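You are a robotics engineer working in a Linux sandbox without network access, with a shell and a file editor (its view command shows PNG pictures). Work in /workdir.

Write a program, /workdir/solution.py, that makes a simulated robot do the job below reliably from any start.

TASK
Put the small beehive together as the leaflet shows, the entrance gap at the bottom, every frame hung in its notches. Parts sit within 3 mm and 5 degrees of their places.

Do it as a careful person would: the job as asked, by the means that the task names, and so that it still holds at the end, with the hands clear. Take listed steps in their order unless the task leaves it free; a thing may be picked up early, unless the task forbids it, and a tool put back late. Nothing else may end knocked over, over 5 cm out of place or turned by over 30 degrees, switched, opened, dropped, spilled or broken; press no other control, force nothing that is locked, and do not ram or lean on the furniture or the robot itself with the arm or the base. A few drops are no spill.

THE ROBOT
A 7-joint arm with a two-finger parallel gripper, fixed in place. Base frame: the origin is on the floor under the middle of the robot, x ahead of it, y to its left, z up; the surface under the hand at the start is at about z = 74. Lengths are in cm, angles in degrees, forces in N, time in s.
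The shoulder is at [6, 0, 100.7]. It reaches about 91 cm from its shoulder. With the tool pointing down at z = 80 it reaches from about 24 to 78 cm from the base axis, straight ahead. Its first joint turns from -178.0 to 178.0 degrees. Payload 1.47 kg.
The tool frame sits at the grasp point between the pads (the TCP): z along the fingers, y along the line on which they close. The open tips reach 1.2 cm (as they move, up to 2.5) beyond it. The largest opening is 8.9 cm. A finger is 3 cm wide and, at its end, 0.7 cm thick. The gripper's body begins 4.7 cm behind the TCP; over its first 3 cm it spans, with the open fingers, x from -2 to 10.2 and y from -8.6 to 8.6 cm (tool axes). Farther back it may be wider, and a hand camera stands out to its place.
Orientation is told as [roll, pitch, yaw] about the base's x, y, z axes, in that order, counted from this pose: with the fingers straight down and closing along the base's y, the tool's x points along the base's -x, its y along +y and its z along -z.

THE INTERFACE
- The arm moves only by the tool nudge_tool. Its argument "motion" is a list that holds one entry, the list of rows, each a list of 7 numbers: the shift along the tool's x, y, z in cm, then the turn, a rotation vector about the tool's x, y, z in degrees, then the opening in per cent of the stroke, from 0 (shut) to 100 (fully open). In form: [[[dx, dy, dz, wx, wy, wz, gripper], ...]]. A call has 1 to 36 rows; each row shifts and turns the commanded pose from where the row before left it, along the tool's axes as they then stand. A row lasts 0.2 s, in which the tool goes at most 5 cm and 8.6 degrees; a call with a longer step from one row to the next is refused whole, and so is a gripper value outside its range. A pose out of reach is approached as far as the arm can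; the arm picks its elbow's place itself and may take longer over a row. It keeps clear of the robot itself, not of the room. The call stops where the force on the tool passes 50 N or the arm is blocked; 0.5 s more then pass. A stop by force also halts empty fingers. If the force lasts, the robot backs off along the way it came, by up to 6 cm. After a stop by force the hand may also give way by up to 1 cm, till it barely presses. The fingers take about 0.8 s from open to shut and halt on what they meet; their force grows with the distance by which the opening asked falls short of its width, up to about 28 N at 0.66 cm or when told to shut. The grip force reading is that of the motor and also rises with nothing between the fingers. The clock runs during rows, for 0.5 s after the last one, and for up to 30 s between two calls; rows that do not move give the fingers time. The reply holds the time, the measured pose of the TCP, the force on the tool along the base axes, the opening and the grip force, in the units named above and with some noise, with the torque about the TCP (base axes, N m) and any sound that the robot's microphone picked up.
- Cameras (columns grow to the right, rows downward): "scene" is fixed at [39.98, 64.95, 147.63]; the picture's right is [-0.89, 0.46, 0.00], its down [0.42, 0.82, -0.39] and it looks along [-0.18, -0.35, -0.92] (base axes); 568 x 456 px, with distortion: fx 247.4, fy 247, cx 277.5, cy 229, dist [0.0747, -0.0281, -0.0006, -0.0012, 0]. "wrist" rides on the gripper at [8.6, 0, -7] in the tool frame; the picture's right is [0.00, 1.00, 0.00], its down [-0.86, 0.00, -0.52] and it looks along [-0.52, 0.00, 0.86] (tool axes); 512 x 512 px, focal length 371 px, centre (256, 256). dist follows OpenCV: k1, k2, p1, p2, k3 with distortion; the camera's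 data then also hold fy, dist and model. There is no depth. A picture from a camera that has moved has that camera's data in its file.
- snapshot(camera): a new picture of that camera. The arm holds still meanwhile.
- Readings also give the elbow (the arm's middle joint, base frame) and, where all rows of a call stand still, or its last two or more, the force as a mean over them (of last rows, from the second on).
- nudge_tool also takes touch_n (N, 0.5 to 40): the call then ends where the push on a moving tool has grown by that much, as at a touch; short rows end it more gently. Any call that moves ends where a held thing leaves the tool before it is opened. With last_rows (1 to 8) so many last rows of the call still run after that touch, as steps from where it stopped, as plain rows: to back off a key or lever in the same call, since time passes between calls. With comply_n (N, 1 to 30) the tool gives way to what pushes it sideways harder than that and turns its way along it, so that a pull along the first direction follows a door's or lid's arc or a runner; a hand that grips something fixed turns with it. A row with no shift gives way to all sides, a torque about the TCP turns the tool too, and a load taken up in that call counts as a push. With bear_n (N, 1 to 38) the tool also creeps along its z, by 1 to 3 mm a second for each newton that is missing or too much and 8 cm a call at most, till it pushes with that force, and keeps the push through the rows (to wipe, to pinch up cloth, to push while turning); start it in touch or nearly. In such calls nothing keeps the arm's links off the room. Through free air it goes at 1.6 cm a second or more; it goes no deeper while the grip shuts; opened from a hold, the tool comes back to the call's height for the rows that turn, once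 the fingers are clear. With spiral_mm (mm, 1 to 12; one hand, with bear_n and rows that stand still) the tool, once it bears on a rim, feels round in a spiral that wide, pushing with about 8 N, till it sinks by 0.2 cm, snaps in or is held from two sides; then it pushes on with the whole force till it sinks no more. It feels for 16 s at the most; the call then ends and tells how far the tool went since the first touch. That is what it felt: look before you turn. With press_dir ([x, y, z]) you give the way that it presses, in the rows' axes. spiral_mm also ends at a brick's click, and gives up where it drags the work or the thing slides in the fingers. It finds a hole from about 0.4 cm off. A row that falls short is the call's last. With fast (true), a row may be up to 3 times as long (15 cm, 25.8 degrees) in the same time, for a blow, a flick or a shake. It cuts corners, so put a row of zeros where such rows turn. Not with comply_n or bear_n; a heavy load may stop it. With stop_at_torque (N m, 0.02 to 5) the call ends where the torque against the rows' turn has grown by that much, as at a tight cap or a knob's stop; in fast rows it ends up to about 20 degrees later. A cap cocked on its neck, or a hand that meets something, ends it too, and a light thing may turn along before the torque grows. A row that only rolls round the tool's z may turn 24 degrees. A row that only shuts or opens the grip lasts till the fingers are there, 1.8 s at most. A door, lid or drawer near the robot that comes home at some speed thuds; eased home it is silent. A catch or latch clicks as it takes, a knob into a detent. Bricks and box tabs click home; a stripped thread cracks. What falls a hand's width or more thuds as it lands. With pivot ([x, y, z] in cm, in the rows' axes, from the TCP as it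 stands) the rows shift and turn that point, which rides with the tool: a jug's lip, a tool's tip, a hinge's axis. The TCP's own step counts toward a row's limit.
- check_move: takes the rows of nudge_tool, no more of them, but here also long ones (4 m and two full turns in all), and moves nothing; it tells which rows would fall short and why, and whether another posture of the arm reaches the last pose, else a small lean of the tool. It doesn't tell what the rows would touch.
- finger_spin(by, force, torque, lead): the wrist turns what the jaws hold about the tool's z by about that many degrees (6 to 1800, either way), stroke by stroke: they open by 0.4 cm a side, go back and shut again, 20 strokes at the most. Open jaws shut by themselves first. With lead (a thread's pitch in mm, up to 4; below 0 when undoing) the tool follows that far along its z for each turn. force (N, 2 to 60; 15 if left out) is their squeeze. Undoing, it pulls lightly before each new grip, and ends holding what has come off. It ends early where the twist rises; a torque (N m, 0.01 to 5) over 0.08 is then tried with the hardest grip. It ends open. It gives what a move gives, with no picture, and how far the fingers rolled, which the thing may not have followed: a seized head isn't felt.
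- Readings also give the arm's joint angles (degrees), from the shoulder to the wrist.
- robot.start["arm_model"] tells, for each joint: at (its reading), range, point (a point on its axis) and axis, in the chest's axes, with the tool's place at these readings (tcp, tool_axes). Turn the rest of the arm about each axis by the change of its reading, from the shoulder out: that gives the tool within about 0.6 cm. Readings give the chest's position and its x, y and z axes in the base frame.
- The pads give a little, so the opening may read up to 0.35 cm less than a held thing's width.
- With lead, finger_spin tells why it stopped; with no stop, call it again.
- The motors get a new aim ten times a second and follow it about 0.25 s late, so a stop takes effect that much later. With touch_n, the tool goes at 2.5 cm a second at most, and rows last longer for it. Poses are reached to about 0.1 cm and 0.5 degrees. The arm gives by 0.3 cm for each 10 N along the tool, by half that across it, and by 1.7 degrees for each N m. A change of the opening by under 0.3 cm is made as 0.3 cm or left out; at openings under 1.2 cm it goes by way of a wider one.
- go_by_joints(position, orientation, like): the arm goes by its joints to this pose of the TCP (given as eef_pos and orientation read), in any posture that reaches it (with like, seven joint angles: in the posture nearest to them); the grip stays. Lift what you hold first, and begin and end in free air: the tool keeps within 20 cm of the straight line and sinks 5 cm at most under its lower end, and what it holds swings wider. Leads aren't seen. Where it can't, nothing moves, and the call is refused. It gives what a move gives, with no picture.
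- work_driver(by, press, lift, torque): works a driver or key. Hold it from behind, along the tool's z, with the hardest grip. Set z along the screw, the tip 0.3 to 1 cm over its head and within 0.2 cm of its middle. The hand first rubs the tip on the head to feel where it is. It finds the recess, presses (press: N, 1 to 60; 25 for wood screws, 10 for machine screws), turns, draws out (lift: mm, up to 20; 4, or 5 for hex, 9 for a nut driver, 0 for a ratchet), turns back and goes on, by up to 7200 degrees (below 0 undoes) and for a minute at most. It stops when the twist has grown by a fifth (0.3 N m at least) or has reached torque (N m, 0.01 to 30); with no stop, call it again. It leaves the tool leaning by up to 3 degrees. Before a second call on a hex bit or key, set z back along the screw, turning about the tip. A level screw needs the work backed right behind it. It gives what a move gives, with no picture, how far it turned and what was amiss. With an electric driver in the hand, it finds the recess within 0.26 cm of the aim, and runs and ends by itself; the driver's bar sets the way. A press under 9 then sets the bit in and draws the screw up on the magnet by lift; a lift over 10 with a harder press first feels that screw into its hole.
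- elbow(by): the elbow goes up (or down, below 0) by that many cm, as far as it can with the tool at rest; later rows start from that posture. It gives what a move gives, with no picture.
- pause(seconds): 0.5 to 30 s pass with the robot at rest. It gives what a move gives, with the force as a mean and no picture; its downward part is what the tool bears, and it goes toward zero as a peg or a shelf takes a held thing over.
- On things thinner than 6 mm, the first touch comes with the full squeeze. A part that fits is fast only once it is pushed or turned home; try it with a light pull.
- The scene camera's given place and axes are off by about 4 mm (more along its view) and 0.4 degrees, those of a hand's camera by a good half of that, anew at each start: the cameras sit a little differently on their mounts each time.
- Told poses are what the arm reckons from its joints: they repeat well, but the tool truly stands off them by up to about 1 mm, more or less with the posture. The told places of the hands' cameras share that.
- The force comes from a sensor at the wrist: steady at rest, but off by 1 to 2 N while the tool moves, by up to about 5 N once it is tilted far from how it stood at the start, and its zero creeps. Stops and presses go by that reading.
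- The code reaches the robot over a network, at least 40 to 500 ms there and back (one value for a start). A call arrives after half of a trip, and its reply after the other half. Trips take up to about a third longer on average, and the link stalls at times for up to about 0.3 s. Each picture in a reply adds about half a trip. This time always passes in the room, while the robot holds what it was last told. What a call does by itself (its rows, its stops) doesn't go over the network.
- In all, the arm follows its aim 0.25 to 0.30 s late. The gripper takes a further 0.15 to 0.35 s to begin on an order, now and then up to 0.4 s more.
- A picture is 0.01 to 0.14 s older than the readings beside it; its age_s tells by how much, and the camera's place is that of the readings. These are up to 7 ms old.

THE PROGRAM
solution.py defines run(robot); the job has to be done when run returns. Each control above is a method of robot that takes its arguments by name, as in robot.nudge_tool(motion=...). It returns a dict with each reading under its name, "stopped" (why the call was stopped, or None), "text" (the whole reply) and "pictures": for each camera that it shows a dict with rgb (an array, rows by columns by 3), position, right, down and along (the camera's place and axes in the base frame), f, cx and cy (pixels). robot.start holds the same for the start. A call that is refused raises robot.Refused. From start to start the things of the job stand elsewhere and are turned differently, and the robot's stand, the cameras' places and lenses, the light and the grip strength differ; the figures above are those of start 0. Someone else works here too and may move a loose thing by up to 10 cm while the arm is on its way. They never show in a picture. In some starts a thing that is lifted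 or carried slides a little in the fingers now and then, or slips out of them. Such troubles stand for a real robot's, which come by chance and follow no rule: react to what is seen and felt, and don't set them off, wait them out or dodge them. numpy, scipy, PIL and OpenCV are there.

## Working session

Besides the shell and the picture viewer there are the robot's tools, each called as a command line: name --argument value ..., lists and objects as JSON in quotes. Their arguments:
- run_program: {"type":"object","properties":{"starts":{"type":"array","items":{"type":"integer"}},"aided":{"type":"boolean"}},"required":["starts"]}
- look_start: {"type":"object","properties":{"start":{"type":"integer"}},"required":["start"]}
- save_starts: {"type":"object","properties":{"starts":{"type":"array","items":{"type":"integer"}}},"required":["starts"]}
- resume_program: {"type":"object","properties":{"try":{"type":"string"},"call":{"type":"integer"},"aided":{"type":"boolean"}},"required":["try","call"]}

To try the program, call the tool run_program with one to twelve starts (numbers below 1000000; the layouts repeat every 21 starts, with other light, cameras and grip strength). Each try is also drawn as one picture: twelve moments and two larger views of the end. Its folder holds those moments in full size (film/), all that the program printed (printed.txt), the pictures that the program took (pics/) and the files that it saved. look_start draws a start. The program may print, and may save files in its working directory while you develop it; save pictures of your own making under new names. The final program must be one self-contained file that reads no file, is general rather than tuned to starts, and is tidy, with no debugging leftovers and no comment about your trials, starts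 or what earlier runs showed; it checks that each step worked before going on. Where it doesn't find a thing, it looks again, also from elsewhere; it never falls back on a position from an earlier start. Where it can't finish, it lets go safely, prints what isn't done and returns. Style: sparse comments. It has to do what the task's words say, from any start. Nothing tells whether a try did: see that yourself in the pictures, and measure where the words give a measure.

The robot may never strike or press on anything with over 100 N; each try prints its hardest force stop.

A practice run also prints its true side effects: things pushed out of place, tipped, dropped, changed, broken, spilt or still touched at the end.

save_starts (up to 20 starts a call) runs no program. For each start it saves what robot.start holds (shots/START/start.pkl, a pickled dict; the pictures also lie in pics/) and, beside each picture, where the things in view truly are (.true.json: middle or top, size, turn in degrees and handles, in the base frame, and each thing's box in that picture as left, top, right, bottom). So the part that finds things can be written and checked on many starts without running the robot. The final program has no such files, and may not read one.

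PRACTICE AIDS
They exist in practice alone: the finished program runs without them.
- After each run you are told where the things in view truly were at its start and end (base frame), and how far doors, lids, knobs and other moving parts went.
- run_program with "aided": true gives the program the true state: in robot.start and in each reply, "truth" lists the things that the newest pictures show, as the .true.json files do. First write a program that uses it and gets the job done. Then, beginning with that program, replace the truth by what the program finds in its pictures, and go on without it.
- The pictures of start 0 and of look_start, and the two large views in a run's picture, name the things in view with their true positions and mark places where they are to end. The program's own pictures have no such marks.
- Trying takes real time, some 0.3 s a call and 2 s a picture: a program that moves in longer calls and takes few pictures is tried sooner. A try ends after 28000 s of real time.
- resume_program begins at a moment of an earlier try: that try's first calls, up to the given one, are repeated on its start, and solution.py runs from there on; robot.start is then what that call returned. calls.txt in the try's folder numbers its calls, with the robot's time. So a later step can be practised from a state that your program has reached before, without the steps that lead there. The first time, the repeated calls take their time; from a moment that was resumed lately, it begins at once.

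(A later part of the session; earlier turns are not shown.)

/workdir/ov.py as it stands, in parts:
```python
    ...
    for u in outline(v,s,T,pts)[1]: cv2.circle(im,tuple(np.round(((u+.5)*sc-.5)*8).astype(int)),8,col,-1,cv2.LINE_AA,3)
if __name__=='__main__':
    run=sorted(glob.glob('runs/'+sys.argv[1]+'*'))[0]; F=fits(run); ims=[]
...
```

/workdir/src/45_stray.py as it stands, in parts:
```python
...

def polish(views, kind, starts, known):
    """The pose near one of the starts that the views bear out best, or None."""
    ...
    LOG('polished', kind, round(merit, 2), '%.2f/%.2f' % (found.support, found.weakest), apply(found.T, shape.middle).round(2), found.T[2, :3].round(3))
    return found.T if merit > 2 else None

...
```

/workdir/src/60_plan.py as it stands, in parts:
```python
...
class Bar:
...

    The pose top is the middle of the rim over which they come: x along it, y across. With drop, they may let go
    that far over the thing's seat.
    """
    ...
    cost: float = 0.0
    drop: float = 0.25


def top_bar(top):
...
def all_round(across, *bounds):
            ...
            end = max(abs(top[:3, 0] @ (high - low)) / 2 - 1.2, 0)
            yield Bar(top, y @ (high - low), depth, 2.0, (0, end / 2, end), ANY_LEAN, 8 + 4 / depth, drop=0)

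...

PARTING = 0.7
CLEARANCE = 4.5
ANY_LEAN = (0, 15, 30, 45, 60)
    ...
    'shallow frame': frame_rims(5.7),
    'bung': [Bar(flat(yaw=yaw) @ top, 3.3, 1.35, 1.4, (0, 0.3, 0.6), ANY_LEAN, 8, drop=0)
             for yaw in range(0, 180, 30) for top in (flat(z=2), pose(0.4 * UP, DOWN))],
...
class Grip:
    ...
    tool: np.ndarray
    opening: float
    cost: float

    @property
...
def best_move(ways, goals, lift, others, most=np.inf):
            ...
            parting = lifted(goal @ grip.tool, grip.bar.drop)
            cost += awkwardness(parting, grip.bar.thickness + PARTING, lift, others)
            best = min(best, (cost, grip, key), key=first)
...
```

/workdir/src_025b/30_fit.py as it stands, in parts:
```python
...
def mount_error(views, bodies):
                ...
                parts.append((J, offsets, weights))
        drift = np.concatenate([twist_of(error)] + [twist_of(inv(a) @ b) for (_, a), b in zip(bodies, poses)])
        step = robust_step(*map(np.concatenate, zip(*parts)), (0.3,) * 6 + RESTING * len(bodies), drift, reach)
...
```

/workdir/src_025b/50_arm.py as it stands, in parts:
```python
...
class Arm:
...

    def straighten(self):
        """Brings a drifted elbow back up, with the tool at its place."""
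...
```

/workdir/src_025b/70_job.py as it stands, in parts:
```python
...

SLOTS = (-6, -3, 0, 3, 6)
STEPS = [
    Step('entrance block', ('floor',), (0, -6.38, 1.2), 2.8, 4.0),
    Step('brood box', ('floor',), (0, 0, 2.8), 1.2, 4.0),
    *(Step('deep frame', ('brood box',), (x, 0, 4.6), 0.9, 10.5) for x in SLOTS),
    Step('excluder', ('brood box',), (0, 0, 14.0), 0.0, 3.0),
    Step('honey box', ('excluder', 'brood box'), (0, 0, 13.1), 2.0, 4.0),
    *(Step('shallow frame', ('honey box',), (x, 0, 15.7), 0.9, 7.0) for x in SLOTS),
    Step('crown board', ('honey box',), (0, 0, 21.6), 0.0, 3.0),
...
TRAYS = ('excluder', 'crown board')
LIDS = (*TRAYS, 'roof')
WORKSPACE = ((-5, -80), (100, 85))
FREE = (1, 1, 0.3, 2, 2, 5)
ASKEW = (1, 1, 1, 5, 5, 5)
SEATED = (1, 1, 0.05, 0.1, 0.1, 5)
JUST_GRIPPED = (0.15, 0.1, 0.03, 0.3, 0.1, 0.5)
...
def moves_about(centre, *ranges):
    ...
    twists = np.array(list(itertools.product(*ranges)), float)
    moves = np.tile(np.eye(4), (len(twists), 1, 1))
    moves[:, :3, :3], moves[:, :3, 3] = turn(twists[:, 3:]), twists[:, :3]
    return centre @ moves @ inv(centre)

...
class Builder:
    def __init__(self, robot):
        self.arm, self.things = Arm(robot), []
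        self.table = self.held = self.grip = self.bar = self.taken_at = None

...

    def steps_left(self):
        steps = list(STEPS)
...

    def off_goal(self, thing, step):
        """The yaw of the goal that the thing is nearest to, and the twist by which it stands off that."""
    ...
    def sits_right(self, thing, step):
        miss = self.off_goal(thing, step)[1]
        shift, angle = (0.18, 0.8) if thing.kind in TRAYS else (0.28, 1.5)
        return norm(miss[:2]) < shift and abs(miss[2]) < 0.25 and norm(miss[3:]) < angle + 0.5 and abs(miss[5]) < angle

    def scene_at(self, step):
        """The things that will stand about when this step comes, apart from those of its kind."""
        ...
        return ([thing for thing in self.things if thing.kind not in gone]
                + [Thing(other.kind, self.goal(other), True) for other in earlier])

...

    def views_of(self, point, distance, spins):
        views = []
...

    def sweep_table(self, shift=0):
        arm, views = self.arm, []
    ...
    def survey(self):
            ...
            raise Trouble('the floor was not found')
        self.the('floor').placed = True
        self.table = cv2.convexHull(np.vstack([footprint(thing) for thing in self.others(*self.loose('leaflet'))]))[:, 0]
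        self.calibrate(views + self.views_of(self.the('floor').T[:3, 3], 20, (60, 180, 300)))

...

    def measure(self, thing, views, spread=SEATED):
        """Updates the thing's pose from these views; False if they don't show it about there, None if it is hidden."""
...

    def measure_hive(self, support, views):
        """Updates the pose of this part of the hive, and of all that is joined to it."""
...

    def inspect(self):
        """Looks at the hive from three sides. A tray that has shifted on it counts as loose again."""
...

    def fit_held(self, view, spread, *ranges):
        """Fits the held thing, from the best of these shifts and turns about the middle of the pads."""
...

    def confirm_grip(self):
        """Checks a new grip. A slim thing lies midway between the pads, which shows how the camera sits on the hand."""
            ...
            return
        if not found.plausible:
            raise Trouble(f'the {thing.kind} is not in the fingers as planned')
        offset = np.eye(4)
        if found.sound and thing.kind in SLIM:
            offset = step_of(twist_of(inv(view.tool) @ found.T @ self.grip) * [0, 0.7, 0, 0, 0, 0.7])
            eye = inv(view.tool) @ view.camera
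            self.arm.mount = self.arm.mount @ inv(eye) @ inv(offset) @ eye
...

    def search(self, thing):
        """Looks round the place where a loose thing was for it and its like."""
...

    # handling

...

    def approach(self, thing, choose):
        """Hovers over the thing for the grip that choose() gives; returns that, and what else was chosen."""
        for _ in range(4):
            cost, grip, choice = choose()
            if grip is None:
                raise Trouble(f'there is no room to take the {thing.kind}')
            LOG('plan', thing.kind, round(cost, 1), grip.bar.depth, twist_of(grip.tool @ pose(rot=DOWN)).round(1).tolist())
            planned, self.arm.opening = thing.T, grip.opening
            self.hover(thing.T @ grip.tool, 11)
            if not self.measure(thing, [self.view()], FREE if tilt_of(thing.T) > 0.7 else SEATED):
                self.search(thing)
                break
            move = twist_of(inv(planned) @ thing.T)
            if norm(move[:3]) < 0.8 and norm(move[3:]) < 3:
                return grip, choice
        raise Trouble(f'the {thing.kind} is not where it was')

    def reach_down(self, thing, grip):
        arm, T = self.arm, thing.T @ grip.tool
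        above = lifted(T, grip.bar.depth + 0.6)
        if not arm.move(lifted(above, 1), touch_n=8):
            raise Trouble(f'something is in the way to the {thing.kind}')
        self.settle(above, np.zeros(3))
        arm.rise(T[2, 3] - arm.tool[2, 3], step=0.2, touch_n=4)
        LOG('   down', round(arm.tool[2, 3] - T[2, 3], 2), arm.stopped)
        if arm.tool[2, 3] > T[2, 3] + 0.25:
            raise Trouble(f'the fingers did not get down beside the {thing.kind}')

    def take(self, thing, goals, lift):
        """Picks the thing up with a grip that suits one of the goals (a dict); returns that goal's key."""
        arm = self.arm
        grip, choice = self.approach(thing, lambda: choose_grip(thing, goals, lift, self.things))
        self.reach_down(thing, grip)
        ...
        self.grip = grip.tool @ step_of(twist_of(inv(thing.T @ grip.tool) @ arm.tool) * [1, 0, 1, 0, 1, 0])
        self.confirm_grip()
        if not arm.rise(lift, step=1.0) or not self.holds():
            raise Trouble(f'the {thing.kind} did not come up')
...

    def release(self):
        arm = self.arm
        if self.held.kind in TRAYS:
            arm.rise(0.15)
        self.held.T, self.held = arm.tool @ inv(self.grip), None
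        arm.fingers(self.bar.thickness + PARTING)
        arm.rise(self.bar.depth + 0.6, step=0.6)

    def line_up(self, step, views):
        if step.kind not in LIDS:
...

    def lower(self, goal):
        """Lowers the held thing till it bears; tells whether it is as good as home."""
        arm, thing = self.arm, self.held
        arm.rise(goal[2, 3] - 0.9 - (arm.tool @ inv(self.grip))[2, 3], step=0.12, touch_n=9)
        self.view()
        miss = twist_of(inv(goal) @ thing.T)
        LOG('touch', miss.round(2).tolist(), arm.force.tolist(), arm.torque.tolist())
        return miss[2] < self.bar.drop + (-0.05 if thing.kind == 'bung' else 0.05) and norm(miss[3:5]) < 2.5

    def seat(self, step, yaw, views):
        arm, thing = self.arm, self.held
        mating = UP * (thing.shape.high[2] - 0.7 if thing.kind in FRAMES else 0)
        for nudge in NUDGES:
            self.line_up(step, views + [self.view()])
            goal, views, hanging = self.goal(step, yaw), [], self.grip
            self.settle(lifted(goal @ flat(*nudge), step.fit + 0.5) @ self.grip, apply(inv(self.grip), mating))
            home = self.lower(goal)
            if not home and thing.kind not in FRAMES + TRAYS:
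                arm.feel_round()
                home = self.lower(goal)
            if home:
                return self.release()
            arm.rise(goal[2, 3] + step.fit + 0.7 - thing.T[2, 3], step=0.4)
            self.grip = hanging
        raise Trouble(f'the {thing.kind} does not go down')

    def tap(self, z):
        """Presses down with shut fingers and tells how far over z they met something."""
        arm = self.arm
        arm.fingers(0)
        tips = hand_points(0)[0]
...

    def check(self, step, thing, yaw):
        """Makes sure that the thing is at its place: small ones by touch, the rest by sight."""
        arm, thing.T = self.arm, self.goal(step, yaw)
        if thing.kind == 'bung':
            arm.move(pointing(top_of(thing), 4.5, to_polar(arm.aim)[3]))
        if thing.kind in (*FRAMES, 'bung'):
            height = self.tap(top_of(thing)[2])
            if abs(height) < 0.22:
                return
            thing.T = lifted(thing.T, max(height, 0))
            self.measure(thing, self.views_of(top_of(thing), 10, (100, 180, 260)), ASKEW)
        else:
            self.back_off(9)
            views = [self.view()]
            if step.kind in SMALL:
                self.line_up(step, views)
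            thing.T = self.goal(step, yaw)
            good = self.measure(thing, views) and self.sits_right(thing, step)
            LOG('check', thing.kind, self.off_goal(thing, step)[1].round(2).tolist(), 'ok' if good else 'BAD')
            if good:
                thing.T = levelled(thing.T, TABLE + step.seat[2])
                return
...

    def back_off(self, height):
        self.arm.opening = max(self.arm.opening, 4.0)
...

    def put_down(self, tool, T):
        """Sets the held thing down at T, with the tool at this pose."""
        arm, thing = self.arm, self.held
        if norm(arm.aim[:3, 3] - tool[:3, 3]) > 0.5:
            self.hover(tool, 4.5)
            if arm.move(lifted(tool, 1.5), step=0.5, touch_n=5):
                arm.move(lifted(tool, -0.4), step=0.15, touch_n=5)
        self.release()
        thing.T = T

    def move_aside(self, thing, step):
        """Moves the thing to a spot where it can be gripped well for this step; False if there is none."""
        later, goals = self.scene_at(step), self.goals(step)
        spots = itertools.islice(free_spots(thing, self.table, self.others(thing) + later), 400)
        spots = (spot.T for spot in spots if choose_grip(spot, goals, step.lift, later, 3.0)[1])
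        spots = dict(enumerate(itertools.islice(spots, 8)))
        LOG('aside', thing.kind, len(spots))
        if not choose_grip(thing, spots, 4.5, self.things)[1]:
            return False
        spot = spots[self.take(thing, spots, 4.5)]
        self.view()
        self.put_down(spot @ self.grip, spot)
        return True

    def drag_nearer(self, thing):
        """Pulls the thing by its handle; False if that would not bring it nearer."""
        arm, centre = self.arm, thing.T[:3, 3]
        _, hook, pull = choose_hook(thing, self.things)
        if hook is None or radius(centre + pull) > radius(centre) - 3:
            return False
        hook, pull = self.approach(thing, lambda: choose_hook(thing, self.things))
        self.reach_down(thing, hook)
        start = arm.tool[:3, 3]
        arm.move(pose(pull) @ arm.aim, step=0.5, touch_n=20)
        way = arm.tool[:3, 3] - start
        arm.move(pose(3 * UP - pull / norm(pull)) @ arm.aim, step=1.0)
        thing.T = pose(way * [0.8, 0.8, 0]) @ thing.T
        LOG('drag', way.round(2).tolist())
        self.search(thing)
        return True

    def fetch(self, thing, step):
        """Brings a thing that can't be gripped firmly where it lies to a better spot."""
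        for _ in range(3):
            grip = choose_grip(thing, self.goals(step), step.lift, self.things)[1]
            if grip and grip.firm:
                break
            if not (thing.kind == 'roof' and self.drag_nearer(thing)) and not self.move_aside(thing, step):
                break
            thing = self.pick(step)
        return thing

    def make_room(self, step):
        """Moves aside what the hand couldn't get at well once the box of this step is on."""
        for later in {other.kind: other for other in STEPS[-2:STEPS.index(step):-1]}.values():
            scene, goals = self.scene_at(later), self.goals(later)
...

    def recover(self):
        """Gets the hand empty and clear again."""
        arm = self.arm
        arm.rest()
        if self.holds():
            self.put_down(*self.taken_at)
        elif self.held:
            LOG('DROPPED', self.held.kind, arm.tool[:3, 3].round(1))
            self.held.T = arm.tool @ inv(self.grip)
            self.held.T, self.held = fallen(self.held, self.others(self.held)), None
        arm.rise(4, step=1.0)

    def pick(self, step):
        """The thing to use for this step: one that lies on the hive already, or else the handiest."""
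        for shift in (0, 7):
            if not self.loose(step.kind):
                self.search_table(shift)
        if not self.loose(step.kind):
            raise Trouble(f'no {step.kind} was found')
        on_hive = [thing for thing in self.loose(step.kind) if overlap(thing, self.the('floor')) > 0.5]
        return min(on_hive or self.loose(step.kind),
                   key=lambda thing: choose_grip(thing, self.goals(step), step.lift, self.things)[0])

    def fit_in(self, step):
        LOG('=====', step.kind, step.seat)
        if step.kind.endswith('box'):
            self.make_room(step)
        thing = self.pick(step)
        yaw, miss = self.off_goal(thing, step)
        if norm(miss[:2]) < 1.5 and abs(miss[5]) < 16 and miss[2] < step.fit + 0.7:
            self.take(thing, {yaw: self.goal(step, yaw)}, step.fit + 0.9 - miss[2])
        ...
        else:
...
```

```bash
cd /workdir && python - <<'EOF'
s=open('src/70_job.py').read()
def rep(old,new,cnt=1):
    global s
    assert s.count(old)>=1, old
    s=s.replace(old,new)
def between(a,b,new):
    global s
    i=s.index(a); j=s.index(b,i)
    s=s[:i]+new+s[j:]

rep("SLOTS = (-6, -3, 0, 3, 6)\n","SLOTS = (-6, -3, 0, 3, 6)\nBASE = Step('floor', (), (0, 0, 0), 0.0, 0.0)\n")
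rep("LIDS = (*TRAYS, 'roof')\n","LIDS = (*TRAYS, 'roof')\nSKIRTED = ('brood box', 'honey box', 'roof')\n")
rep("FREE = (1, 1, 0.3, 2, 2, 5)\nASKEW = (1, 1, 1, 5, 5, 5)\n","RING = (45, 135, 225, 315)\n")
rep("    moves = np.tile(np.eye(4), (len(twists), 1, 1))\n    moves[:, :3, :3], moves[:, :3, 3] = turn(twists[:, 3:]), twists[:, :3]\n    return centre @ moves @ inv(centre)","    return centre @ poses_of(twists[:, :3], turn(twists[:, 3:])) @ inv(centre)")
rep("self.table = self.held = self.grip = self.bar = self.taken_at = None","self.table = self.held = self.grip = self.bar = self.taken_at = self.lost = None")
between("    def steps_left(self):","    def off_goal",'''    def on_hive(self, thing):
        return not thing.placed and thing.kind in LARGE[1:] + SMALL and overlap(thing, self.the('floor')) > 0.02

    def steps_left(self):
        return [step for step in STEPS if all(thing.placed != step for thing in self.things)]

    def step_for(self, thing):
        """The open step whose place the thing is nearest to."""
        steps = (step for step in self.steps_left() if step.kind == thing.kind)
        return min(steps, key=lambda step: norm((thing.T - self.goal(step))[:2, 3]))

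''')
between("        shift, angle = (0.18, 0.8)","    def scene_at",'''        shift, angle = (0.18, 0.8) if thing.kind in TRAYS else (0.6, 2.5) if thing.kind in SKIRTED else (0.28, 1.5)
        if thing.kind == 'bung':
            return norm(miss[:2]) < shift and abs(miss[2]) < 0.25 and tilt_of(thing.T) < 5
        return norm(miss[:2]) < shift and abs(miss[2]) < 0.25 and tilt_of(thing.T) < 1.5 and abs(miss[5]) < angle

''')
rep("Thing(other.kind, self.goal(other), True)","Thing(other.kind, self.goal(other), other)")
between("    def views_of(","    def sweep_table",'''    def views_of(self, point, distance, spins=RING):
        """Views of the point from about that far, with the hand turned by these spins."""
        self.arm.opening, views = STROKE, []
        for spin in spins if to_polar(self.arm.aim)[3] < 180 else spins[::-1]:
            poses = (pointing(point, distance + more, spin, lean) @ pose((0.45 * (distance + more) - 5.5, 0, 0))
                     for more in (0, 5, 10) for lean in (0, 15, 30, 45))
            T = next((T for T in poses if spare_reach(T) > 0.5 and spare_spin(T) > 0 and self.room(T) > 3), None)
            if T is not None:
                self.travel(T)
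                views.append(self.view())
        return views

''')
rep("self.the('floor').placed = True","self.the('floor').placed = BASE")
rep("self.calibrate(views + self.views_of(self.the('floor').T[:3, 3], 20, (60, 180, 300)))","self.calibrate(views + self.views_of(self.the('floor').T[:3, 3], 20))")
between("    def measure(self, thing","    def measure_hive",'''    def measure(self, thing, views):
        """Updates the thing's place and yaw; False if the views don't show it about there, None if it is hidden."""
        others, level = bodies(self.others(thing)), pose(rot=thing.T[:3, :3].T)
        found = fit(views, thing.shape, thing.T, others, SEATED, level)
        if found.count < 25:
            LOG('measure', thing.kind, 'hidden', found.count)
            return None
        if not found.sound:
            moves = moves_about(thing.T @ level, span(1.2, 0.12), span(1.2, 0.12), [0], [0], [0], span(8, 1))
            start = max((sweep(view, thing.shape, thing.T, others, moves) for view in views[-2:]),
                        key=lambda T: fit(views, thing.shape, T, others, SEATED, level).merit)
            found = best_of(found, fit(views, thing.shape, start, others, SEATED, level))
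        colour = colour_match(views, thing.shape, found.T, others)
        LOG('measure', thing.kind, 'sup %.2f weak %.2f n %d col %.2f' % (found.support, found.weakest, found.count, colour), twist_of(inv(thing.T) @ found.T).round(2).tolist(), found.T[:3, 3].round(2).tolist())
        if found.plausible and found.support > 0.52 and found.support + colour > 1.05:
            thing.T = found.T
            return True
        return False if found.count > 60 else None

''')
between("    def inspect(self):","    def fit_held",'''    def find_hive(self):
        """Looks at the hive from all round and updates where it stands; returns the views."""
        stack = sorted((thing for thing in self.things if thing.placed and thing.kind in LARGE), key=lambda thing: thing.T[2, 3])
        top, box = stack[-1], [thing for thing in stack if thing.kind not in TRAYS][-1]
        views = self.look_round(top_of(top), 22)
        try:
            self.measure_hive(box, views)
        except Trouble:
            rests = {top.kind: [(LEVEL, top.T[2, 3] - TABLE, *RESTS[top.kind][0][2:])]}
            found = detect(views, (top.T[:2, 3] - 14, top.T[:2, 3] + 14), [top.kind], [], rests)
            if not found:
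                raise
            half_turns = round(yaw_of(inv(top.T) @ found[0].T) / 180) if top.kind != 'floor' else 0
            self.move_hive(top.T, found[0].T @ flat(yaw=180 * half_turns))
            self.measure_hive(box, views)
        return views

    def inspect(self):
        """Takes stock of the hive: what sits right counts as placed, what has shifted as loose again."""
        views = self.find_hive()
        for thing in filter(self.on_hive, self.others()):
            step = self.step_for(thing)
            if step.kind == self.steps_left()[0].kind and self.sits_right(thing, step):
                LOG('inspect accepts', thing.kind, self.off_goal(thing, step)[1].round(2).tolist())
                thing.T, thing.placed = levelled(thing.T, TABLE + step.seat[2]), step
            elif step.kind != self.steps_left()[0].kind or step.kind in SKIRTED:
                if not self.move_aside(thing, step):
                    raise Trouble(f'the {thing.kind} can not be lifted off the hive')
                return self.inspect()
        for thing in self.others():
            if thing.placed and thing.kind in (*TRAYS, 'bung'):
                covered = any(other.placed and other.kind in SKIRTED and top_of(other)[2] > top_of(thing)[2] for other in self.things)
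                seen = None if covered else self.measure(thing, views)
                if seen is False or (seen and not self.sits_right(thing, thing.placed)):
                    LOG('inspect rejects', thing.kind, self.off_goal(thing, thing.placed)[1].round(2).tolist())
                    thing.placed = None

''')
rep("        if not found.plausible:\n            raise Trouble(f'the {thing.kind} is not in the fingers as planned')\n        offset = np.eye(4)\n        if found.sound and thing.kind in SLIM:",
    "        if not found.plausible:\n            if plain:\n                raise Trouble(f'the {thing.kind} is not in the fingers as planned')\n            return\n        offset = np.eye(4)\n        if found.sound and plain and thing.kind in SLIM:")
rep("    def confirm_grip(self):","    def confirm_grip(self, plain):")
between("    def search(self, thing):","    # handling",'''    def look_round(self, point, distance):
        """Views from all round, brought into agreement by the large parts that they show."""
        views = self.views_of(point, distance)
        if not views:
            raise Trouble('there is no room to look')
        mount_error(views, bodies(thing for thing in self.others(self.lost) if thing.kind in LARGE[1:]))
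        return views

    def search(self, thing):
        """Finds a loose thing again that may have moved or fallen; it is forgotten if it is not near by."""
        self.lost, middle = thing, apply(thing.T, thing.shape.middle)
        views = self.look_round(middle, 26)
        T = polish(views, thing.kind, [thing.T], self.others(thing), least=0.75)
        if T is None:
            near = (other for other in self.loose(thing.kind) if norm((other.T - thing.T)[:2, 3]) < 8)
            self.things = self.others(*near)
            self.find_missing(views, (middle[:2] - 20, middle[:2] + 20), thing.kind)
        else:
            thing.T = T
        self.lost = None

    def find_missing(self, views, area, kind):
        self.take_note(detect(views, area, self.missing(), self.things, least=0.7))
        if kind in self.missing() and (T := find_stray(views, area, kind, self.things)) is not None:
            self.things.append(Thing(kind, T))

''')
between("    def approach(self","    def take(self",'''    def approach(self, thing, choose):
        """Hovers over the thing for the grip that choose() gives; returns that, and what else was chosen."""
        for _ in range(4):
            _, grip, choice = choose()
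            if grip is None:
                raise Trouble(f'there is no room to take the {thing.kind}')
            LOG('plan', thing.kind, round(_, 1), grip.bar.depth, grip.bar.thickness, twist_of(grip.tool @ pose(rot=DOWN)).round(1).tolist(), to_polar(thing.T @ grip.tool).round().tolist())
            planned, self.arm.opening = thing.T, grip.opening
            self.hover(thing.T @ grip.tool, 11)
            seen = self.measure(thing, [self.view()])
            if seen is False or (seen is None and grip.firm):
                break
            move = twist_of(inv(planned) @ thing.T)
            if norm(move[:3]) < 0.8 and norm(move[3:]) < 3:
                return grip, choice
        self.lost = thing
        raise Trouble(f'the {thing.kind} is not where it was')

    def reach_down(self, thing, grip):
        arm, T, way = self.arm, thing.T @ grip.tool, way_out(thing, grip)
        self.lost = thing
        if not arm.move(lifted(pose(way) @ T, 1), touch_n=8):
            raise Trouble(f'something is in the way to the {thing.kind}')
        self.settle(pose(way) @ T, np.zeros(3))
        arm.move(pose(way * (T[2, 3] - arm.tool[2, 3]) / way[2]) @ arm.aim, step=0.2, touch_n=4)
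        LOG('   down', round(arm.tool[2, 3] - T[2, 3], 2), arm.stopped)
        if arm.tool[2, 3] > T[2, 3] + 0.25:
            raise Trouble(f'the fingers did not get down beside the {thing.kind}')

''')
rep('''    def take(self, thing, goals, lift):''','''    def take(self, thing, goals, lift, spare=False):''')
rep("lambda: choose_grip(thing, goals, lift, self.things))","lambda: choose_grip(thing, goals, lift, self.things, spare))")
rep("        self.confirm_grip()\n","        self.confirm_grip(plain=tilt_of(thing.T) < 1 and not spare)\n")
between("    def release(self):","    def line_up",'''    def release(self):
        arm, thing = self.arm, self.held
        if thing.kind in TRAYS:
            arm.rise(0.15)
        thing.T, self.held = arm.tool @ inv(self.grip), None
        arm.fingers(self.bar.thickness + self.bar.parting)
        arm.move(pose(way_out(thing, Grip(self.bar, self.grip, 0.0))) @ arm.aim, step=0.6)

''')
between("    def lower(self, goal):","    def tap(self",'''    def lower(self, goal):
        """Lowers the held thing till it bears; tells how far it then is over its place."""
        arm, thing = self.arm, self.held
        arm.rise(goal[2, 3] - 0.9 - (arm.tool @ inv(self.grip))[2, 3], step=0.12, touch_n=9)
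        self.view()
        miss = twist_of(inv(goal) @ thing.T)
        LOG('touch', miss.round(2).tolist(), arm.force.tolist(), arm.torque.tolist())
        return miss[2] if norm(miss[3:5]) < 2.5 else max(miss[2], 1.1)

    def seat(self, step, yaw, views):
        arm, thing = self.arm, self.held
        mating = UP * (thing.shape.high[2] - 0.7 if thing.kind in FRAMES else 0)
        home = self.bar.drop + (-0.05 if thing.kind == 'bung' else 0.05)
        for attempt, nudge in enumerate(NUDGES):
            self.line_up(step, views + [self.view()])
            goal, views, hanging = self.goal(step, yaw), [], self.grip
            self.settle(lifted(goal @ flat(*nudge), step.fit + 0.5) @ self.grip, apply(inv(self.grip), mating))
            height = self.lower(goal)
            if thing.kind in SKIRTED and height > 0.7 and attempt > 1:
                arm.feel_round()
                height = self.lower(goal)
            if thing.kind not in FRAMES + TRAYS and home < height < max(step.fit - 0.3, 0.35):
                height = self.lower(goal)
            if height < home:
                return self.release()
            arm.rise(goal[2, 3] + step.fit + 0.7 - thing.T[2, 3], step=0.4)
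            self.grip = hanging
        raise Trouble(f'the {thing.kind} does not go down')

''')
between("    def check(self","    def back_off",'''    def check(self, step, thing, yaw):
        """Makes sure that the thing is at its place: small ones by touch, the rest by sight."""
        arm, thing.T = self.arm, self.goal(step, yaw)
        if thing.kind == 'bung':
            arm.move(pointing(top_of(thing), 4.5, to_polar(arm.aim)[3]))
        if thing.kind in (*FRAMES, 'bung'):
            height = self.tap(top_of(thing)[2])
            good, thing.T = abs(height) < 0.22, lifted(thing.T, max(height, 0))
        else:
            self.back_off(9)
            views = [self.view()]
            if step.kind in SMALL:
                self.line_up(step, views)
            thing.T = self.goal(step, yaw)
            good = self.measure(thing, views) and self.sits_right(thing, step)
            LOG('check', thing.kind, self.off_goal(thing, step)[1].round(2).tolist(), 'ok' if good else 'BAD')
        if not good:
            raise Trouble(f'the {thing.kind} is not at its place')
        thing.T, thing.placed, self.lost = levelled(thing.T, TABLE + step.seat[2]), step, None

''')
between("    def put_down(self","    def drag_nearer",'''    def put_down(self, tool, T):
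        """Sets the held thing down at T, with the tool at this pose."""
        arm, thing = self.arm, self.held
        if norm(arm.aim[:3, 3] - tool[:3, 3]) > 0.5:
            self.hover(tool, CLEARANCE)
            self.view()
            tool = T @ self.grip
            if arm.move(lifted(tool, 1.5), step=0.5, touch_n=5):
                self.settle(lifted(tool, 1), np.zeros(3))
                arm.rise(-1.4, step=0.15, touch_n=4)
            if not self.holds():
                raise Trouble(f'the {thing.kind} slipped out')
        self.release()
        thing.T, self.lost = T, None

    def move_aside(self, thing, step):
        """Moves the thing to a spot where it can be gripped better for this step; False if there is none."""
        later, goals = self.scene_at(step), self.goals(step)
        spots = better_spots(thing, self.table, self.others(thing), later,
                             lambda spot: choose_grip(spot, goals, step.lift, later, most=3.0)[1])
        LOG('aside', thing.kind, len(spots), [T[2, :3].round(1).tolist() for T in spots.values()][:1])
        if not spots:
            return False
        spot = spots[self.take(thing, spots, CLEARANCE, spare=tilt_of(thing.T) > 10)]
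        self.put_down(spot @ self.grip, spot)
        return True

    def shove(self, thing):
        """Slides a thing that the fingers can't get round into the open, with their tips on top of it."""
        arm, middle = self.arm, apply(thing.T, thing.shape.middle)
        places = middle[:2] + np.dstack(np.meshgrid(span(9, 0.5), span(9, 0.5))).reshape(-1, 2)
        tops = np.column_stack([places, from_above(places, bodies([thing]))[0]])
        tops = tops[np.argsort(norm(places - middle[:2]) - 3 * tops[:, 2])[:1]]
        shift, tips = choose_shove(thing, self.things), hand_points(0)[0]
        tools = [pointing(tops[0], tip_reach(0), spin, lean) for lean in (0, 20) for spin in range(30, 360, 30)]
        cost, tool = min(((sum(awkwardness(lifted(at, 0.5), 0, 3, self.things) for at in (T, pose(shift) @ T)), T)
                          for T in tools), key=first)
        if cost == np.inf:
            raise Trouble(f'there is no room to take the {thing.kind}')
        arm.opening, self.lost = 0, thing
        self.hover(tool, 6)
        arm.move(lifted(tool, 1))
        arm.rise(-1.6, step=0.15, touch_n=4)
        arm.slide(shift)
        arm.rise(3, step=1.0)
        thing.T = pose(0.8 * shift) @ thing.T
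        self.search(thing)

''')
between("    def fetch(self","    def make_room",'''    def fetch(self, thing, step):
        """Brings a thing that can't be gripped firmly where it lies to a better spot."""
        for _ in range(6):
            grip = choose_grip(thing, self.goals(step), step.lift, self.things)[1]
            if grip and grip.firm:
                break
            if not (thing.kind == 'roof' and self.drag_nearer(thing)) and not self.move_aside(thing, step):
                if grip:
                    break
                self.shove(thing)
            thing = self.pick(step)
        return thing

''')
between("    def recover(self):","    def build(self):",'''    def recover(self):
        """Gets the hand empty and clear again."""
        arm = self.arm
        arm.rest()
        if self.holds():
            self.put_down(*self.taken_at)
        elif self.held:
            LOG('DROPPED', self.held.kind, arm.tool[:3, 3].round(1))
            self.held.T = arm.tool @ inv(self.grip)
            self.held.T, self.held = fallen(self.held, self.others(self.held)), None
        arm.rise(4, step=1.0)

    def pick(self, step):
        """The thing to use for this step: one that lies on the hive already, or else the handiest."""
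        if not self.loose(step.kind):
            self.sweeps += 1
            self.find_missing(self.sweep_table(5 * self.sweeps % 14), WORKSPACE, step.kind)
            for thing in self.loose(step.kind):
                self.search(thing)
        if not self.loose(step.kind):
            raise Trouble(f'no {step.kind} was found')
        return min(self.loose(step.kind), key=lambda thing: (
            not self.on_hive(thing), choose_grip(thing, self.goals(step), step.lift, self.things)[0]))

    def fit_in(self, step):
        LOG('=====', step.kind, step.seat)
        if step.kind.endswith('box'):
            self.make_room(step)
        thing = self.pick(step)
        step = self.step_for(thing) if self.on_hive(thing) else step
        yaw, miss = self.off_goal(thing, step)
        if norm(miss[:2]) < 1.5 and norm(miss[3:]) < 16 and miss[2] < step.fit + 0.7:
            self.take(thing, {yaw: self.goal(step, yaw)}, step.fit + 0.9 - miss[2])
            self.seat(step, yaw, [])
        else:
            thing = self.fetch(thing, step)
            yaw = self.take(thing, self.goals(step), step.lift)
            self.seat(step, yaw, [self.bring(step, yaw)])
        self.check(step, thing, yaw)

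''')
between("    def build(self):","    def let_go",'''    def build(self):
        troubles, troubled, hive_in_doubt = collections.Counter(), False, False
        while steps := self.steps_left():
            try:
                if troubled:
                    self.recover()
                    troubled = False
                elif self.table is None:
                    self.survey()
                elif self.lost:
                    self.search(self.lost)
                elif hive_in_doubt:
                    self.inspect()
                    hive_in_doubt = False
                else:
                    self.fit_in(steps[0])
            except Trouble as trouble:
                LOG('TROUBLE', trouble)
                troubles[steps[0]] += 1
                if troubles[steps[0]] > 8:
                    raise
                troubled = True
                hive_in_doubt |= self.table is not None and norm((self.arm.tool - self.the('floor').T)[:2, 3]) < 22

''')
rep("        thing = self.pick(step)\n        step = self.step_for","        thing = self.pick(step)\n        if step.kind in LIDS and not self.on_hive(thing):\n            self.back_off(10)\n            self.measure_hive(self.the(step.supports[0]), [self.view()])\n        step = self.step_for")
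rep("self.arm, self.things = Arm(robot), []","self.arm, self.things, self.sweeps = Arm(robot), [], 0")
open('src/70_job.py','w').write(s)

s=open('src/60_plan.py').read()
rep("    drop: float = 0.25\n","    drop: float = 0.25\n    parting: float = 0.7\n")
rep("8 + 4 / depth, drop=0)","8 + 4 / depth, 0, 1.6)")
rep("ANY_LEAN, 8, drop=0)","ANY_LEAN, 8, 0)")
rep("PARTING = 0.7\n","")
rep("grip.bar.thickness + PARTING","grip.bar.thickness + grip.bar.parting")
rep("    opening: float\n    cost: float\n","    opening: float\n    cost: float = 0.0\n")
rep("With drop, they may let go\n    that far over the thing's seat.","They come open by gap and go\n    open by parting; they may let go with the thing still drop over its seat.")
open('src/60_plan.py','w').write(s)

s=open('src/50_arm.py').read()
rep("    def straighten(self):",'''    def slide(self, shift):
        """Moves sideways while bearing down lightly."""
        count = int(norm(shift) / 0.4) + 1
        row = np.r_[shift @ self.tool[:3, :3] / count, 0, 0, 0]
        self.send([row] * count, bear_n=4, press_dir=(-self.tool[2, :3]).tolist())
        self.aim = self.tool

    def straighten(self):''')
open('src/50_arm.py','w').write(s)

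s=open('src/45_stray.py').read()
rep("def polish(views, kind, starts, known):","def polish(views, kind, starts, known, least=0.5):")
rep("return found.T if merit > 2 else None","return found.T if merit > 2 and found.support > least else None")
open('src/45_stray.py','w').write(s)

s=open('src/30_fit.py').read()
rep("        drift = np.concatenate([twist_of(error)]","        if not parts:\n            break\n        drift = np.concatenate([twist_of(error)]")
open('src/30_fit.py','w').write(s)
EOF
./build.sh; python -c "import core"
```

```text
(no output)
```

```bash
cd /workdir && python - <<'EOF'
s=open('src/70_job.py').read()
def rep(old,new,cnt=1):
    global s
    assert s.count(old)>=1, old
    s=s.replace(old,new)
rep("        if step.kind in LIDS and not self.on_hive(thing):\n            self.back_off(10)\n            self.measure_hive(self.the(step.supports[0]), [self.view()])\n","")
rep("        self.check(step, thing, yaw)\n\n","        self.check(step, thing, yaw)\n        for coming in self.steps_left()[:1]:\n            if coming.kind in LIDS:\n                self.back_off(10)\n                self.measure_hive(self.the(coming.supports[0]), [self.view()])\n\n")
rep('''        tops = np.column_stack([places, from_above(places, bodies([thing]))[0]])
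        tops = tops[np.argsort(norm(places - middle[:2]) - 3 * tops[:, 2])[:1]]
        shift, tips = choose_shove(thing, self.things), hand_points(0)[0]
        tools = [pointing(tops[0], tip_reach(0)''','''        tops = np.column_stack([places, from_above(places, bodies([thing]))[0]])
        top, shift = tops[(norm(places - middle[:2]) - 3 * tops[:, 2]).argmin()], choose_shove(thing, self.things)
        tools = [pointing(top, tip_reach(0)''')
open('src/70_job.py','w').write(s)
EOF
./build.sh; cat > t9.py <<'EOF'
from tr import *
import time,core,sys
out=[]
class B(Builder):
    def __init__(s): s.held=None; s.lost=None
    def take(s,thing,goals,lift,spare=False):
        c,g,k=choose_grip(thing,goals,lift,s.things,spare); s.last=(c,g); s.goalT=goals[k] if g else None
        if g is None: raise Trouble('none')
        s.held=thing; s.grip=g.tool; s.start=thing.T@g.tool
        return k
    def drag_nearer(s,thing):
        c,h,pull=choose_hook(thing,s.things); ce=thing.T[:3,3]
        if h is None or radius(ce+pull)>radius(ce)-3: return False
        a=wrap(yaw_of(thing.T)-azimuth(ce),180); out.append('[drag %.0f c%.0f]'%(norm(pull),c))
        thing.T=pose(pull*(1-.7/norm(pull)))@thing.T@flat(yaw=-np.sign(a)*0.7*norm(pull)); return True
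    def shove(s,thing):
        sh=choose_shove(thing,s.things); out.append('[shove]'); thing.T=pose(sh)@thing.T
    def view(s): pass
    def back_off(s,h): pass
    def measure_hive(s,*a): pass
    def bring(s,*a): pass
    def check(s,step,thing,yaw): thing.placed=step
    def tag(s):
        c,r=s.last; lean=round(tilt_of(s.start@pose(rot=DOWN))); return '%.0f%s%s'%(c,'L%d'%lean if lean else '','S' if r.bar.cost>5 else '')
    def put_down(s,tool,T): out.append('[%s %s>L%.0f d%.0f up%s]'%(s.held.kind[:4],s.tag(),tilt_of(tool@pose(rot=DOWN)),norm(T[:2,3]-s.held.T[:2,3]),'xyz'[np.abs(T[2,:3]).argmax()])); s.held.T=T; s.held=None
    def seat(s,st,yaw,v): out.append(s.tag()); s.held.T=s.goalT; s.held=None
def setup(s):
    th=[Thing(k,T) for k,T in pickle.load(open(f'lay/{s}.pkl','rb'))]
    b=B(); b.things=[]; b.take_note(th); b.the('floor').placed=BASE
    b.table=cv2.convexHull(np.vstack([footprint(thing) for thing in b.others(*b.loose('leaflet'))]))[:,0]
    return b
if __name__=='__main__':
  for s in map(int,sys.argv[1:]) if sys.argv[1:] else range(21):
    b=setup(s); out.clear(); t0=time.time()
    try:
        while b.steps_left(): b.fit_in(b.steps_left()[0])
    except Trouble as e: out.append(str(e))
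    print(s,'%.0fs'%(time.time()-t0),' '.join(out))
EOF
cat > t24.py <<'EOF'
from t9 import *
cases=[('entrance block',(0,1,0)),('entrance block',(0,0,-1)),('deep frame',(1,0,0)),('shallow frame',(1,0,0)),('bung',(0,0,-1)),('bung',(1,0,0)),('brood box',(0,1,0)),('honey box',(1,0,0))]
rng=np.random.default_rng(int(sys.argv[1]))
for s in map(int,sys.argv[2:]):
    for kind,up in cases:
        b=setup(s); step=[st for st in STEPS if st.kind==kind][-1]
        for st in STEPS[:STEPS.index(step)]:
            t=b.loose(st.kind)[0]; t.T=b.goal(st); t.placed=st
        th=b.loose(kind)[0]; a=th.T[:2,3].copy(); h=b.goal(step)[:2,3]
        for _ in range(500):
            p=a+(h-a)*rng.random()+rng.normal(size=2)*5
            th.T=flat(*p,TABLE,rng.random()*360)@resting(th.shape,np.array(up))
            if distance(apply(th.T,th.shape.points),b.others(th),table=False)>0.1 and not b.on_hive(th) and 30<radius(th.T[:3,3])<75: break
        out.clear(); t0=time.time()
        try: b.fit_in(step)
        except Trouble as e: out.append('FAIL '+str(e))
        print(s,kind,up,'r%.0f'%radius(np.r_[p,0]),'%.0fs'%(time.time()-t0),' '.join(out),flush=True)
EOF
(timeout 500 python t9.py > a.txt 2>&1 &) ; timeout 500 python t24.py 0 0 1 2 2>&1 | cut -c1-200; cat a.txt | cut -c1-220
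```

```text
0 entrance block (0, 1, 0) r40 27s [entr 20L30S>L60 d0 upx] [entr 20L60>L30 d2 upz] 1
0 entrance block (0, 0, -1) r47 22s [entr 26L30S>L60 d4 upx] [entr 7L60>L30 d10 upz] 1
0 deep frame (1, 0, 0) r37 12s [deep 20L30S>L60 d12 upy] 11L63
0 shallow frame (1, 0, 0) r67 1s [shove] [shove] [shove] [shove] [shove] [shove] FAIL none
0 bung (0, 0, -1) r57 15s [shove] [shove] [shove] [shove] [shove] [shove] FAIL none
0 bung (1, 0, 0) r46 3s [shove] [bung 20L60S>L30 d12 upz] 0
0 brood box (0, 1, 0) r70 6s [shove] [shove] [shove] [shove] [shove] [shove] FAIL none
0 honey box (1, 0, 0) r67 4s [shove] [shove] [shove] [shove] [shove] [shove] FAIL none
1 entrance block (0, 1, 0) r41 33s [entr 17L30S>L60 d4 upx] [entr 15L60>L30 d6 upz] 3
1 entrance block (0, 0, -1) r45 27s [entr 22L45S>L45 d3 upx] [entr 11L60>L30 d13 upz] 1
1 deep frame (1, 0, 0) r44 16s [shove] [deep 24L45S>L45 d3 upy] [deep 17L23S>L60 d8 upz] 1
1 shallow frame (1, 0, 0) r52 25s [shal 20L30S>L61 d12 upy] [shal 19L18S>L60 d7 upz] 1
1 bung (0, 0, -1) r62 14s [shove] [shove] [shove] [shove] [shove] [shove] FAIL none
1 bung (1, 0, 0) r65 2s [bung 21L60S>L30 d3 upz] 0
1 brood box (0, 1, 0) r70 5s [shove] [shove] [shove] [shove] [shove] [shove] FAIL none
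1 honey box (1, 0, 0) r66 3s [shove] [shove] [shove] [shove] [shove] [shove] FAIL none
2 entrance block (0, 1, 0) r35 56s [entr 25L30S>L60 d8 upx] [entr 16L60>L30 d7 upz] 1
2 entrance block (0, 0, -1) r33 44s [entr 24L30S>L60 d1 upx] [entr 13L60>L30 d1 upz] 1
2 deep frame (1, 0, 0) r41 11s [deep 19L30S>L60 d12 upy] [deep 15L23S>L60 d6 upz] 2
2 shallow frame (1, 0, 0) r45 19s [shal 22L30S>L61 d2 upy] [shal 14L18S>L60 d9 upz] 1
2 bung (0, 0, -1) r45 10s [bung 20L30S>L60 d5 upy] [bung 21L30S>L60 d5 upz] 0
2 bung (1, 0, 0) r50 6s [shove] [bung 26L30S>L30 d5 upx] [bung 22L30S>L60 d4 upz] 0
2 brood box (0, 1, 0) r47 5s [shove] [shove] [shove] [shove] [shove] [shove] FAIL none
2 honey box (1, 0, 0) r60 4s [shove] [shove] [shove] [shove] [shove] [shove] FAIL none
```

```bash
cd /workdir && sleep 20; cat a.txt | cut -c1-220; cat > t25.py <<'EOF'
from t9 import *
import collections
def why(T,opening,lift,things):
    if not steep(T): return 'steep'
    if spare_spin(T)<0: return 'spin'
    if min(spare_reach(T), spare_reach(lifted(T, lift)))<0: return 'reach'
    if distance(apply(T, hand_points(opening)[0]), things)<0.03: return 'tips'
    if distance(apply(T, hand_points(opening)[1]), things)<0.4: return 'body'
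    if body_room(T,opening,things)<0.4: return 'forearm'
    return 'ok'
for kind,up in [('shallow frame',(1,0,0)),('bung',(0,0,-1)),('bung',(1,0,0)),('brood box',(0,1,0)),('honey box',(1,0,0)),('entrance block',(0,1,0))]:
  for r in (45,67):
    for yaw in (0,90,180):
        th=Thing(kind,flat(6+r,0,TABLE,yaw)@resting(SHAPES[kind],np.array(up)))
        c=collections.Counter(why(th.T@g.tool,g.opening,4.5,[]) for g in grips(kind,True)); del c['steep']
        print(kind,up,r,yaw,dict(c))
EOF
python t25.py
```

```text
0 24s 1 1 3 2 2 2 1 1 2 3 2 2 0 4L20 1 2 [drag 11 c6] [drag 11 c4] 3L15
1 28s 2 1 3 2 0 2 1 1 1 2 1 2 3 1 1 2 [roof 6L45>L45 d13 upz] 2L15
2 25s 2 0 3 3 1 3 1 0 0 3 3 3 3 1 0 0 [drag 11 c4] 2L15
3 25s 1 1 3 2 2 2 1 1 1 3 2 0 2 1 1 0 [drag 11 c4] 3L15
4 25s 1 1 3 2 0 2 1 1 1 3 2L10 2 2 1 1 3L15 [drag 11 c5] 4L15
5 25s 1 1 2 2 2 2 1 1 1 3 2 2 2 1 1 0 [drag 11 c6] [drag 11 c4] 3L15
6 20s 1 [shal 2>L0 d22 upz] 1 2 0 2 2 1 1 1 1 2 0 2 1 1 1 [drag 10 c7] [roof 5L30>L30 d9 upz] 3L15
7 26s 1 [bung 7L15>L15 d29 upz] 1 3 2 0 2 1 1 1 3 2 0 2 2L10 1 1 [drag 11 c7] [drag 11 c4] 2
8 23s 1 0 3 2 2 2 1 1 1 3 2 3 3 1 0 0 [drag 11 c5] 3L15
9 23s 1 [shal 2>L0 d57 upz] 1 3 2 2 2 1 1 1 1 2 2 2 1 1 0 [drag 11 c8] [roof 4L30>L30 d28 upz] 3L15
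10 36s 4 [deep 2>L0 d30 upz] 1 1 2 2 3 1 0 0 3 3 1 3 2 0 0 [drag 11 c14] [drag 11 c4] 3L15
11 22s 1 1 3 2 0 2 1 1 1 3 2 2 2 1 1 0 [drag 11 c7] [drag 11 c4] 1
12 20s 1 3 3 2 0 2 1 1 1 3 2 2 2 1 1 0 [roof 4L30>L30 d6 upz] 2L15
13 23s 1 [shal 2>L0 d21 upz] 1 3 2 0 2 1 1 1 1 2 2 1 4L20 1 0 [drag 11 c11] [drag 11 c4] 3L15
14 24s 6L15 [shal 3>L0 d37 upz] 1 3 2 0 2 1 1 1 1 2 2 2 2L10 1 0 [drag 11 c4] 3L15
15 26s 4L15 [shal 2>L0 d56 upz] [shal 1>L0 d35 upz] 0 3 2 1 3 1 1 0 1 1 2 3 1 0 0 [drag 11 c4] 2L15
16 21s 2 1 4 4 4 4 2L10 0 0 3 3 1 3 1 0 0 [drag 11 c5] 2L15
17 23s 1 1 2 2 0 3 1 1 2 3 2 2 3 1 1 [bung 4L30>L30 d5 upz] 3L15 [drag 11 c5] 3L15
18 23s 5L15 1 3 2 2 2 1 1 1 3 2 2 3 1 1 0 [drag 11 c6] [roof 4L30>L30 d8 upz] 3L15
19 21s 1 [shal 2>L0 d18 upz] 1 3 2 2 2 1 1 1 2 2 2 2 1 1 0 [drag 11 c5] 3L15
20 20s 0 1 3 2 2 2 1 1 1 3 3 1 3 1 6 0 [drag 11 c8] [drag 11 c4] 3L15
shallow frame (1, 0, 0) 45 0 {'body': 4, 'ok': 12, 'spin': 18, 'tips': 6}
shallow frame (1, 0, 0) 45 90 {'reach': 12, 'ok': 7, 'spin': 20, 'tips': 1}
shallow frame (1, 0, 0) 45 180 {'body': 4, 'ok': 12, 'spin': 18, 'tips': 6}
shallow frame (1, 0, 0) 67 0 {'body': 4, 'ok': 12, 'spin': 18, 'tips': 6}
shallow frame (1, 0, 0) 67 90 {'reach': 8, 'ok': 8, 'spin': 20, 'tips': 4}
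shallow frame (1, 0, 0) 67 180 {'reach': 6, 'ok': 12, 'spin': 18, 'tips': 4}
bung (0, 0, -1) 45 0 {'spin': 65, 'body': 20, 'ok': 95}
bung (0, 0, -1) 45 90 {'spin': 65, 'body': 20, 'ok': 95}
bung (0, 0, -1) 45 180 {'body': 20, 'ok': 95, 'spin': 65}
bung (0, 0, -1) 67 0 {'spin': 65, 'reach': 20, 'ok': 85, 'body': 10}
bung (0, 0, -1) 67 90 {'spin': 65, 'body': 10, 'ok': 85, 'reach': 20}
bung (0, 0, -1) 67 180 {'reach': 20, 'ok': 85, 'spin': 65, 'body': 10}
bung (1, 0, 0) 45 0 {'spin': 35, 'tips': 27, 'ok': 3, 'reach': 5}
bung (1, 0, 0) 45 90 {'spin': 33, 'tips': 33, 'ok': 4}
bung (1, 0, 0) 45 180 {'reach': 7, 'tips': 25, 'spin': 35, 'ok': 3}
bung (1, 0, 0) 67 0 {'spin': 35, 'tips': 18, 'ok': 2, 'reach': 15}
bung (1, 0, 0) 67 90 {'spin': 33, 'tips': 32, 'reach': 1, 'ok': 4}
bung (1, 0, 0) 67 180 {'reach': 20, 'spin': 35, 'ok': 2, 'tips': 13}
brood box (0, 1, 0) 45 0 {'ok': 4}
brood box (0, 1, 0) 45 90 {'ok': 4}
brood box (0, 1, 0) 45 180 {'ok': 4}
brood box (0, 1, 0) 67 0 {'ok': 2, 'spin': 2}
brood box (0, 1, 0) 67 90 {'reach': 4}
brood box (0, 1, 0) 67 180 {'spin': 2, 'ok': 2}
honey box (1, 0, 0) 45 0 {'spin': 8}
honey box (1, 0, 0) 45 90 {'spin': 8}
honey box (1, 0, 0) 45 180 {'body': 2, 'ok': 4, 'reach': 2}
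honey box (1, 0, 0) 67 0 {'spin': 8}
honey box (1, 0, 0) 67 90 {'spin': 8}
honey box (1, 0, 0) 67 180 {'reach': 8}
entrance block (0, 1, 0) 45 0 {'reach': 61, 'spin': 264, 'tips': 75, 'ok': 120, 'body': 8}
entrance block (0, 1, 0) 45 90 {'tips': 144, 'spin': 144, 'ok': 220, 'body': 20}
entrance block (0, 1, 0) 45 180 {'spin': 264, 'reach': 61, 'tips': 75, 'ok': 120, 'body': 8}
entrance block (0, 1, 0) 67 0 {'tips': 70, 'spin': 264, 'reach': 90, 'ok': 104}
entrance block (0, 1, 0) 67 90 {'tips': 136, 'spin': 144, 'reach': 8, 'ok': 220, 'body': 20}
entrance block (0, 1, 0) 67 180 {'spin': 264, 'reach': 90, 'tips': 70, 'ok': 104}
```

```bash
cd /workdir && cat > dev/d.py <<'EOF'
def run(robot):
    import pickle
    b=Builder(robot); arm=b.arm; rows=[]
    rng=np.random.default_rng(0)
    def go(q):
        start=to_polar(arm.aim); start[3]=180-arm.joints[6]+wrap(start[3]-180+arm.joints[6])
        return arm.follow(arc(start,np.array(q,float)))
    go([100,50,115,180,0,0])
    for n in range(110):
        r=rng.uniform(32,72); spin=rng.uniform(20,340); lean=rng.choice([-60,-45,-30,30,45,60]); z=rng.choice([83,86,92])
        q=[150,r,z,spin,0,lean]; T=from_polar(q)
        if spare_reach(T)<-1 or spare_reach(lifted(T,8))<-1: continue
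        ok1=go([150,r,z+8,spin,0,lean]); j3=arm.joints[2]; arm.straighten(); ok=go(q)
        rows.append((q,ok1,ok,arm.tool,list(arm.joints),j3,arm.stopped))
        go([150,50,z+12,180,0,0]); arm.straighten()
    pickle.dump(rows,open('lean.pkl','wb'))
EOF
./mkdev.sh dev/d.py; python -c "
import pickle
from tr import *
for s in range(3): print([(k,round(azimuth(T[:3,3]))) for k,T in pickle.load(open(f'lay/{s}.pkl','rb'))])"
```

```text
[('roof', 5), ('excluder', 86), ('crown board', -6), ('floor', 37), ('leaflet', 44), ('brood box', 57), ('honey box', 19), ('deep frame', 54), ('shallow frame', 17), ('shallow frame', 5), ('shallow frame', 14), ('shallow frame', 11), ('bung', 76), ('shallow frame', 8), ('entrance block', 26), ('deep frame', 65), ('deep frame', 62), ('deep frame', 69), ('deep frame', 58)]
[('excluder', 93), ('floor', 45), ('crown board', -4), ('leaflet', 40), ('brood box', 70), ('honey box', 24), ('roof', 9), ('bung', 85), ('shallow frame', 16), ('shallow frame', 24), ('shallow frame', 5), ('entrance block', 48), ('deep frame', 78), ('shallow frame', 10), ('deep frame', 74), ('shallow frame', 7), ('deep frame', 71), ('deep frame', 66), ('deep frame', 62)]
[('excluder', 52), ('roof', -48), ('crown board', -64), ('brood box', 12), ('floor', -13), ('leaflet', -14), ('honey box', -34), ('bung', 34), ('shallow frame', -59), ('shallow frame', -54), ('shallow frame', -56), ('deep frame', 4), ('shallow frame', -48), ('shallow frame', -51), ('entrance block', -23), ('deep frame', 31), ('deep frame', 11), ('deep frame', 24), ('deep frame', 18)]
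```

View /workdir/start0/pics/000_scene.png

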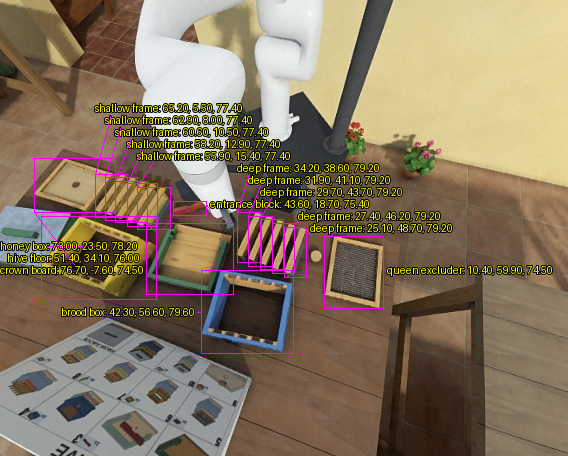

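```bash
cd /workdir && sed -i 's/\[150,/[-50,/g; s/go(\[100,50,115/go([40,50,118,180,0,0]); go([-50,50,118/' dev/d.py && ./mkdev.sh dev/d.py && grep -n "go(" dev/d.py
```

```text
5:    def go(q):
8:    go([40,50,118,180,0,0]); go([-50,50,118,180,0,0])
13:        ok1=go([-50,r,z+8,spin,0,lean]); j3=arm.joints[2]; arm.straighten(); ok=go(q)
15:        go([-50,50,z+12,180,0,0]); arm.straighten()
```

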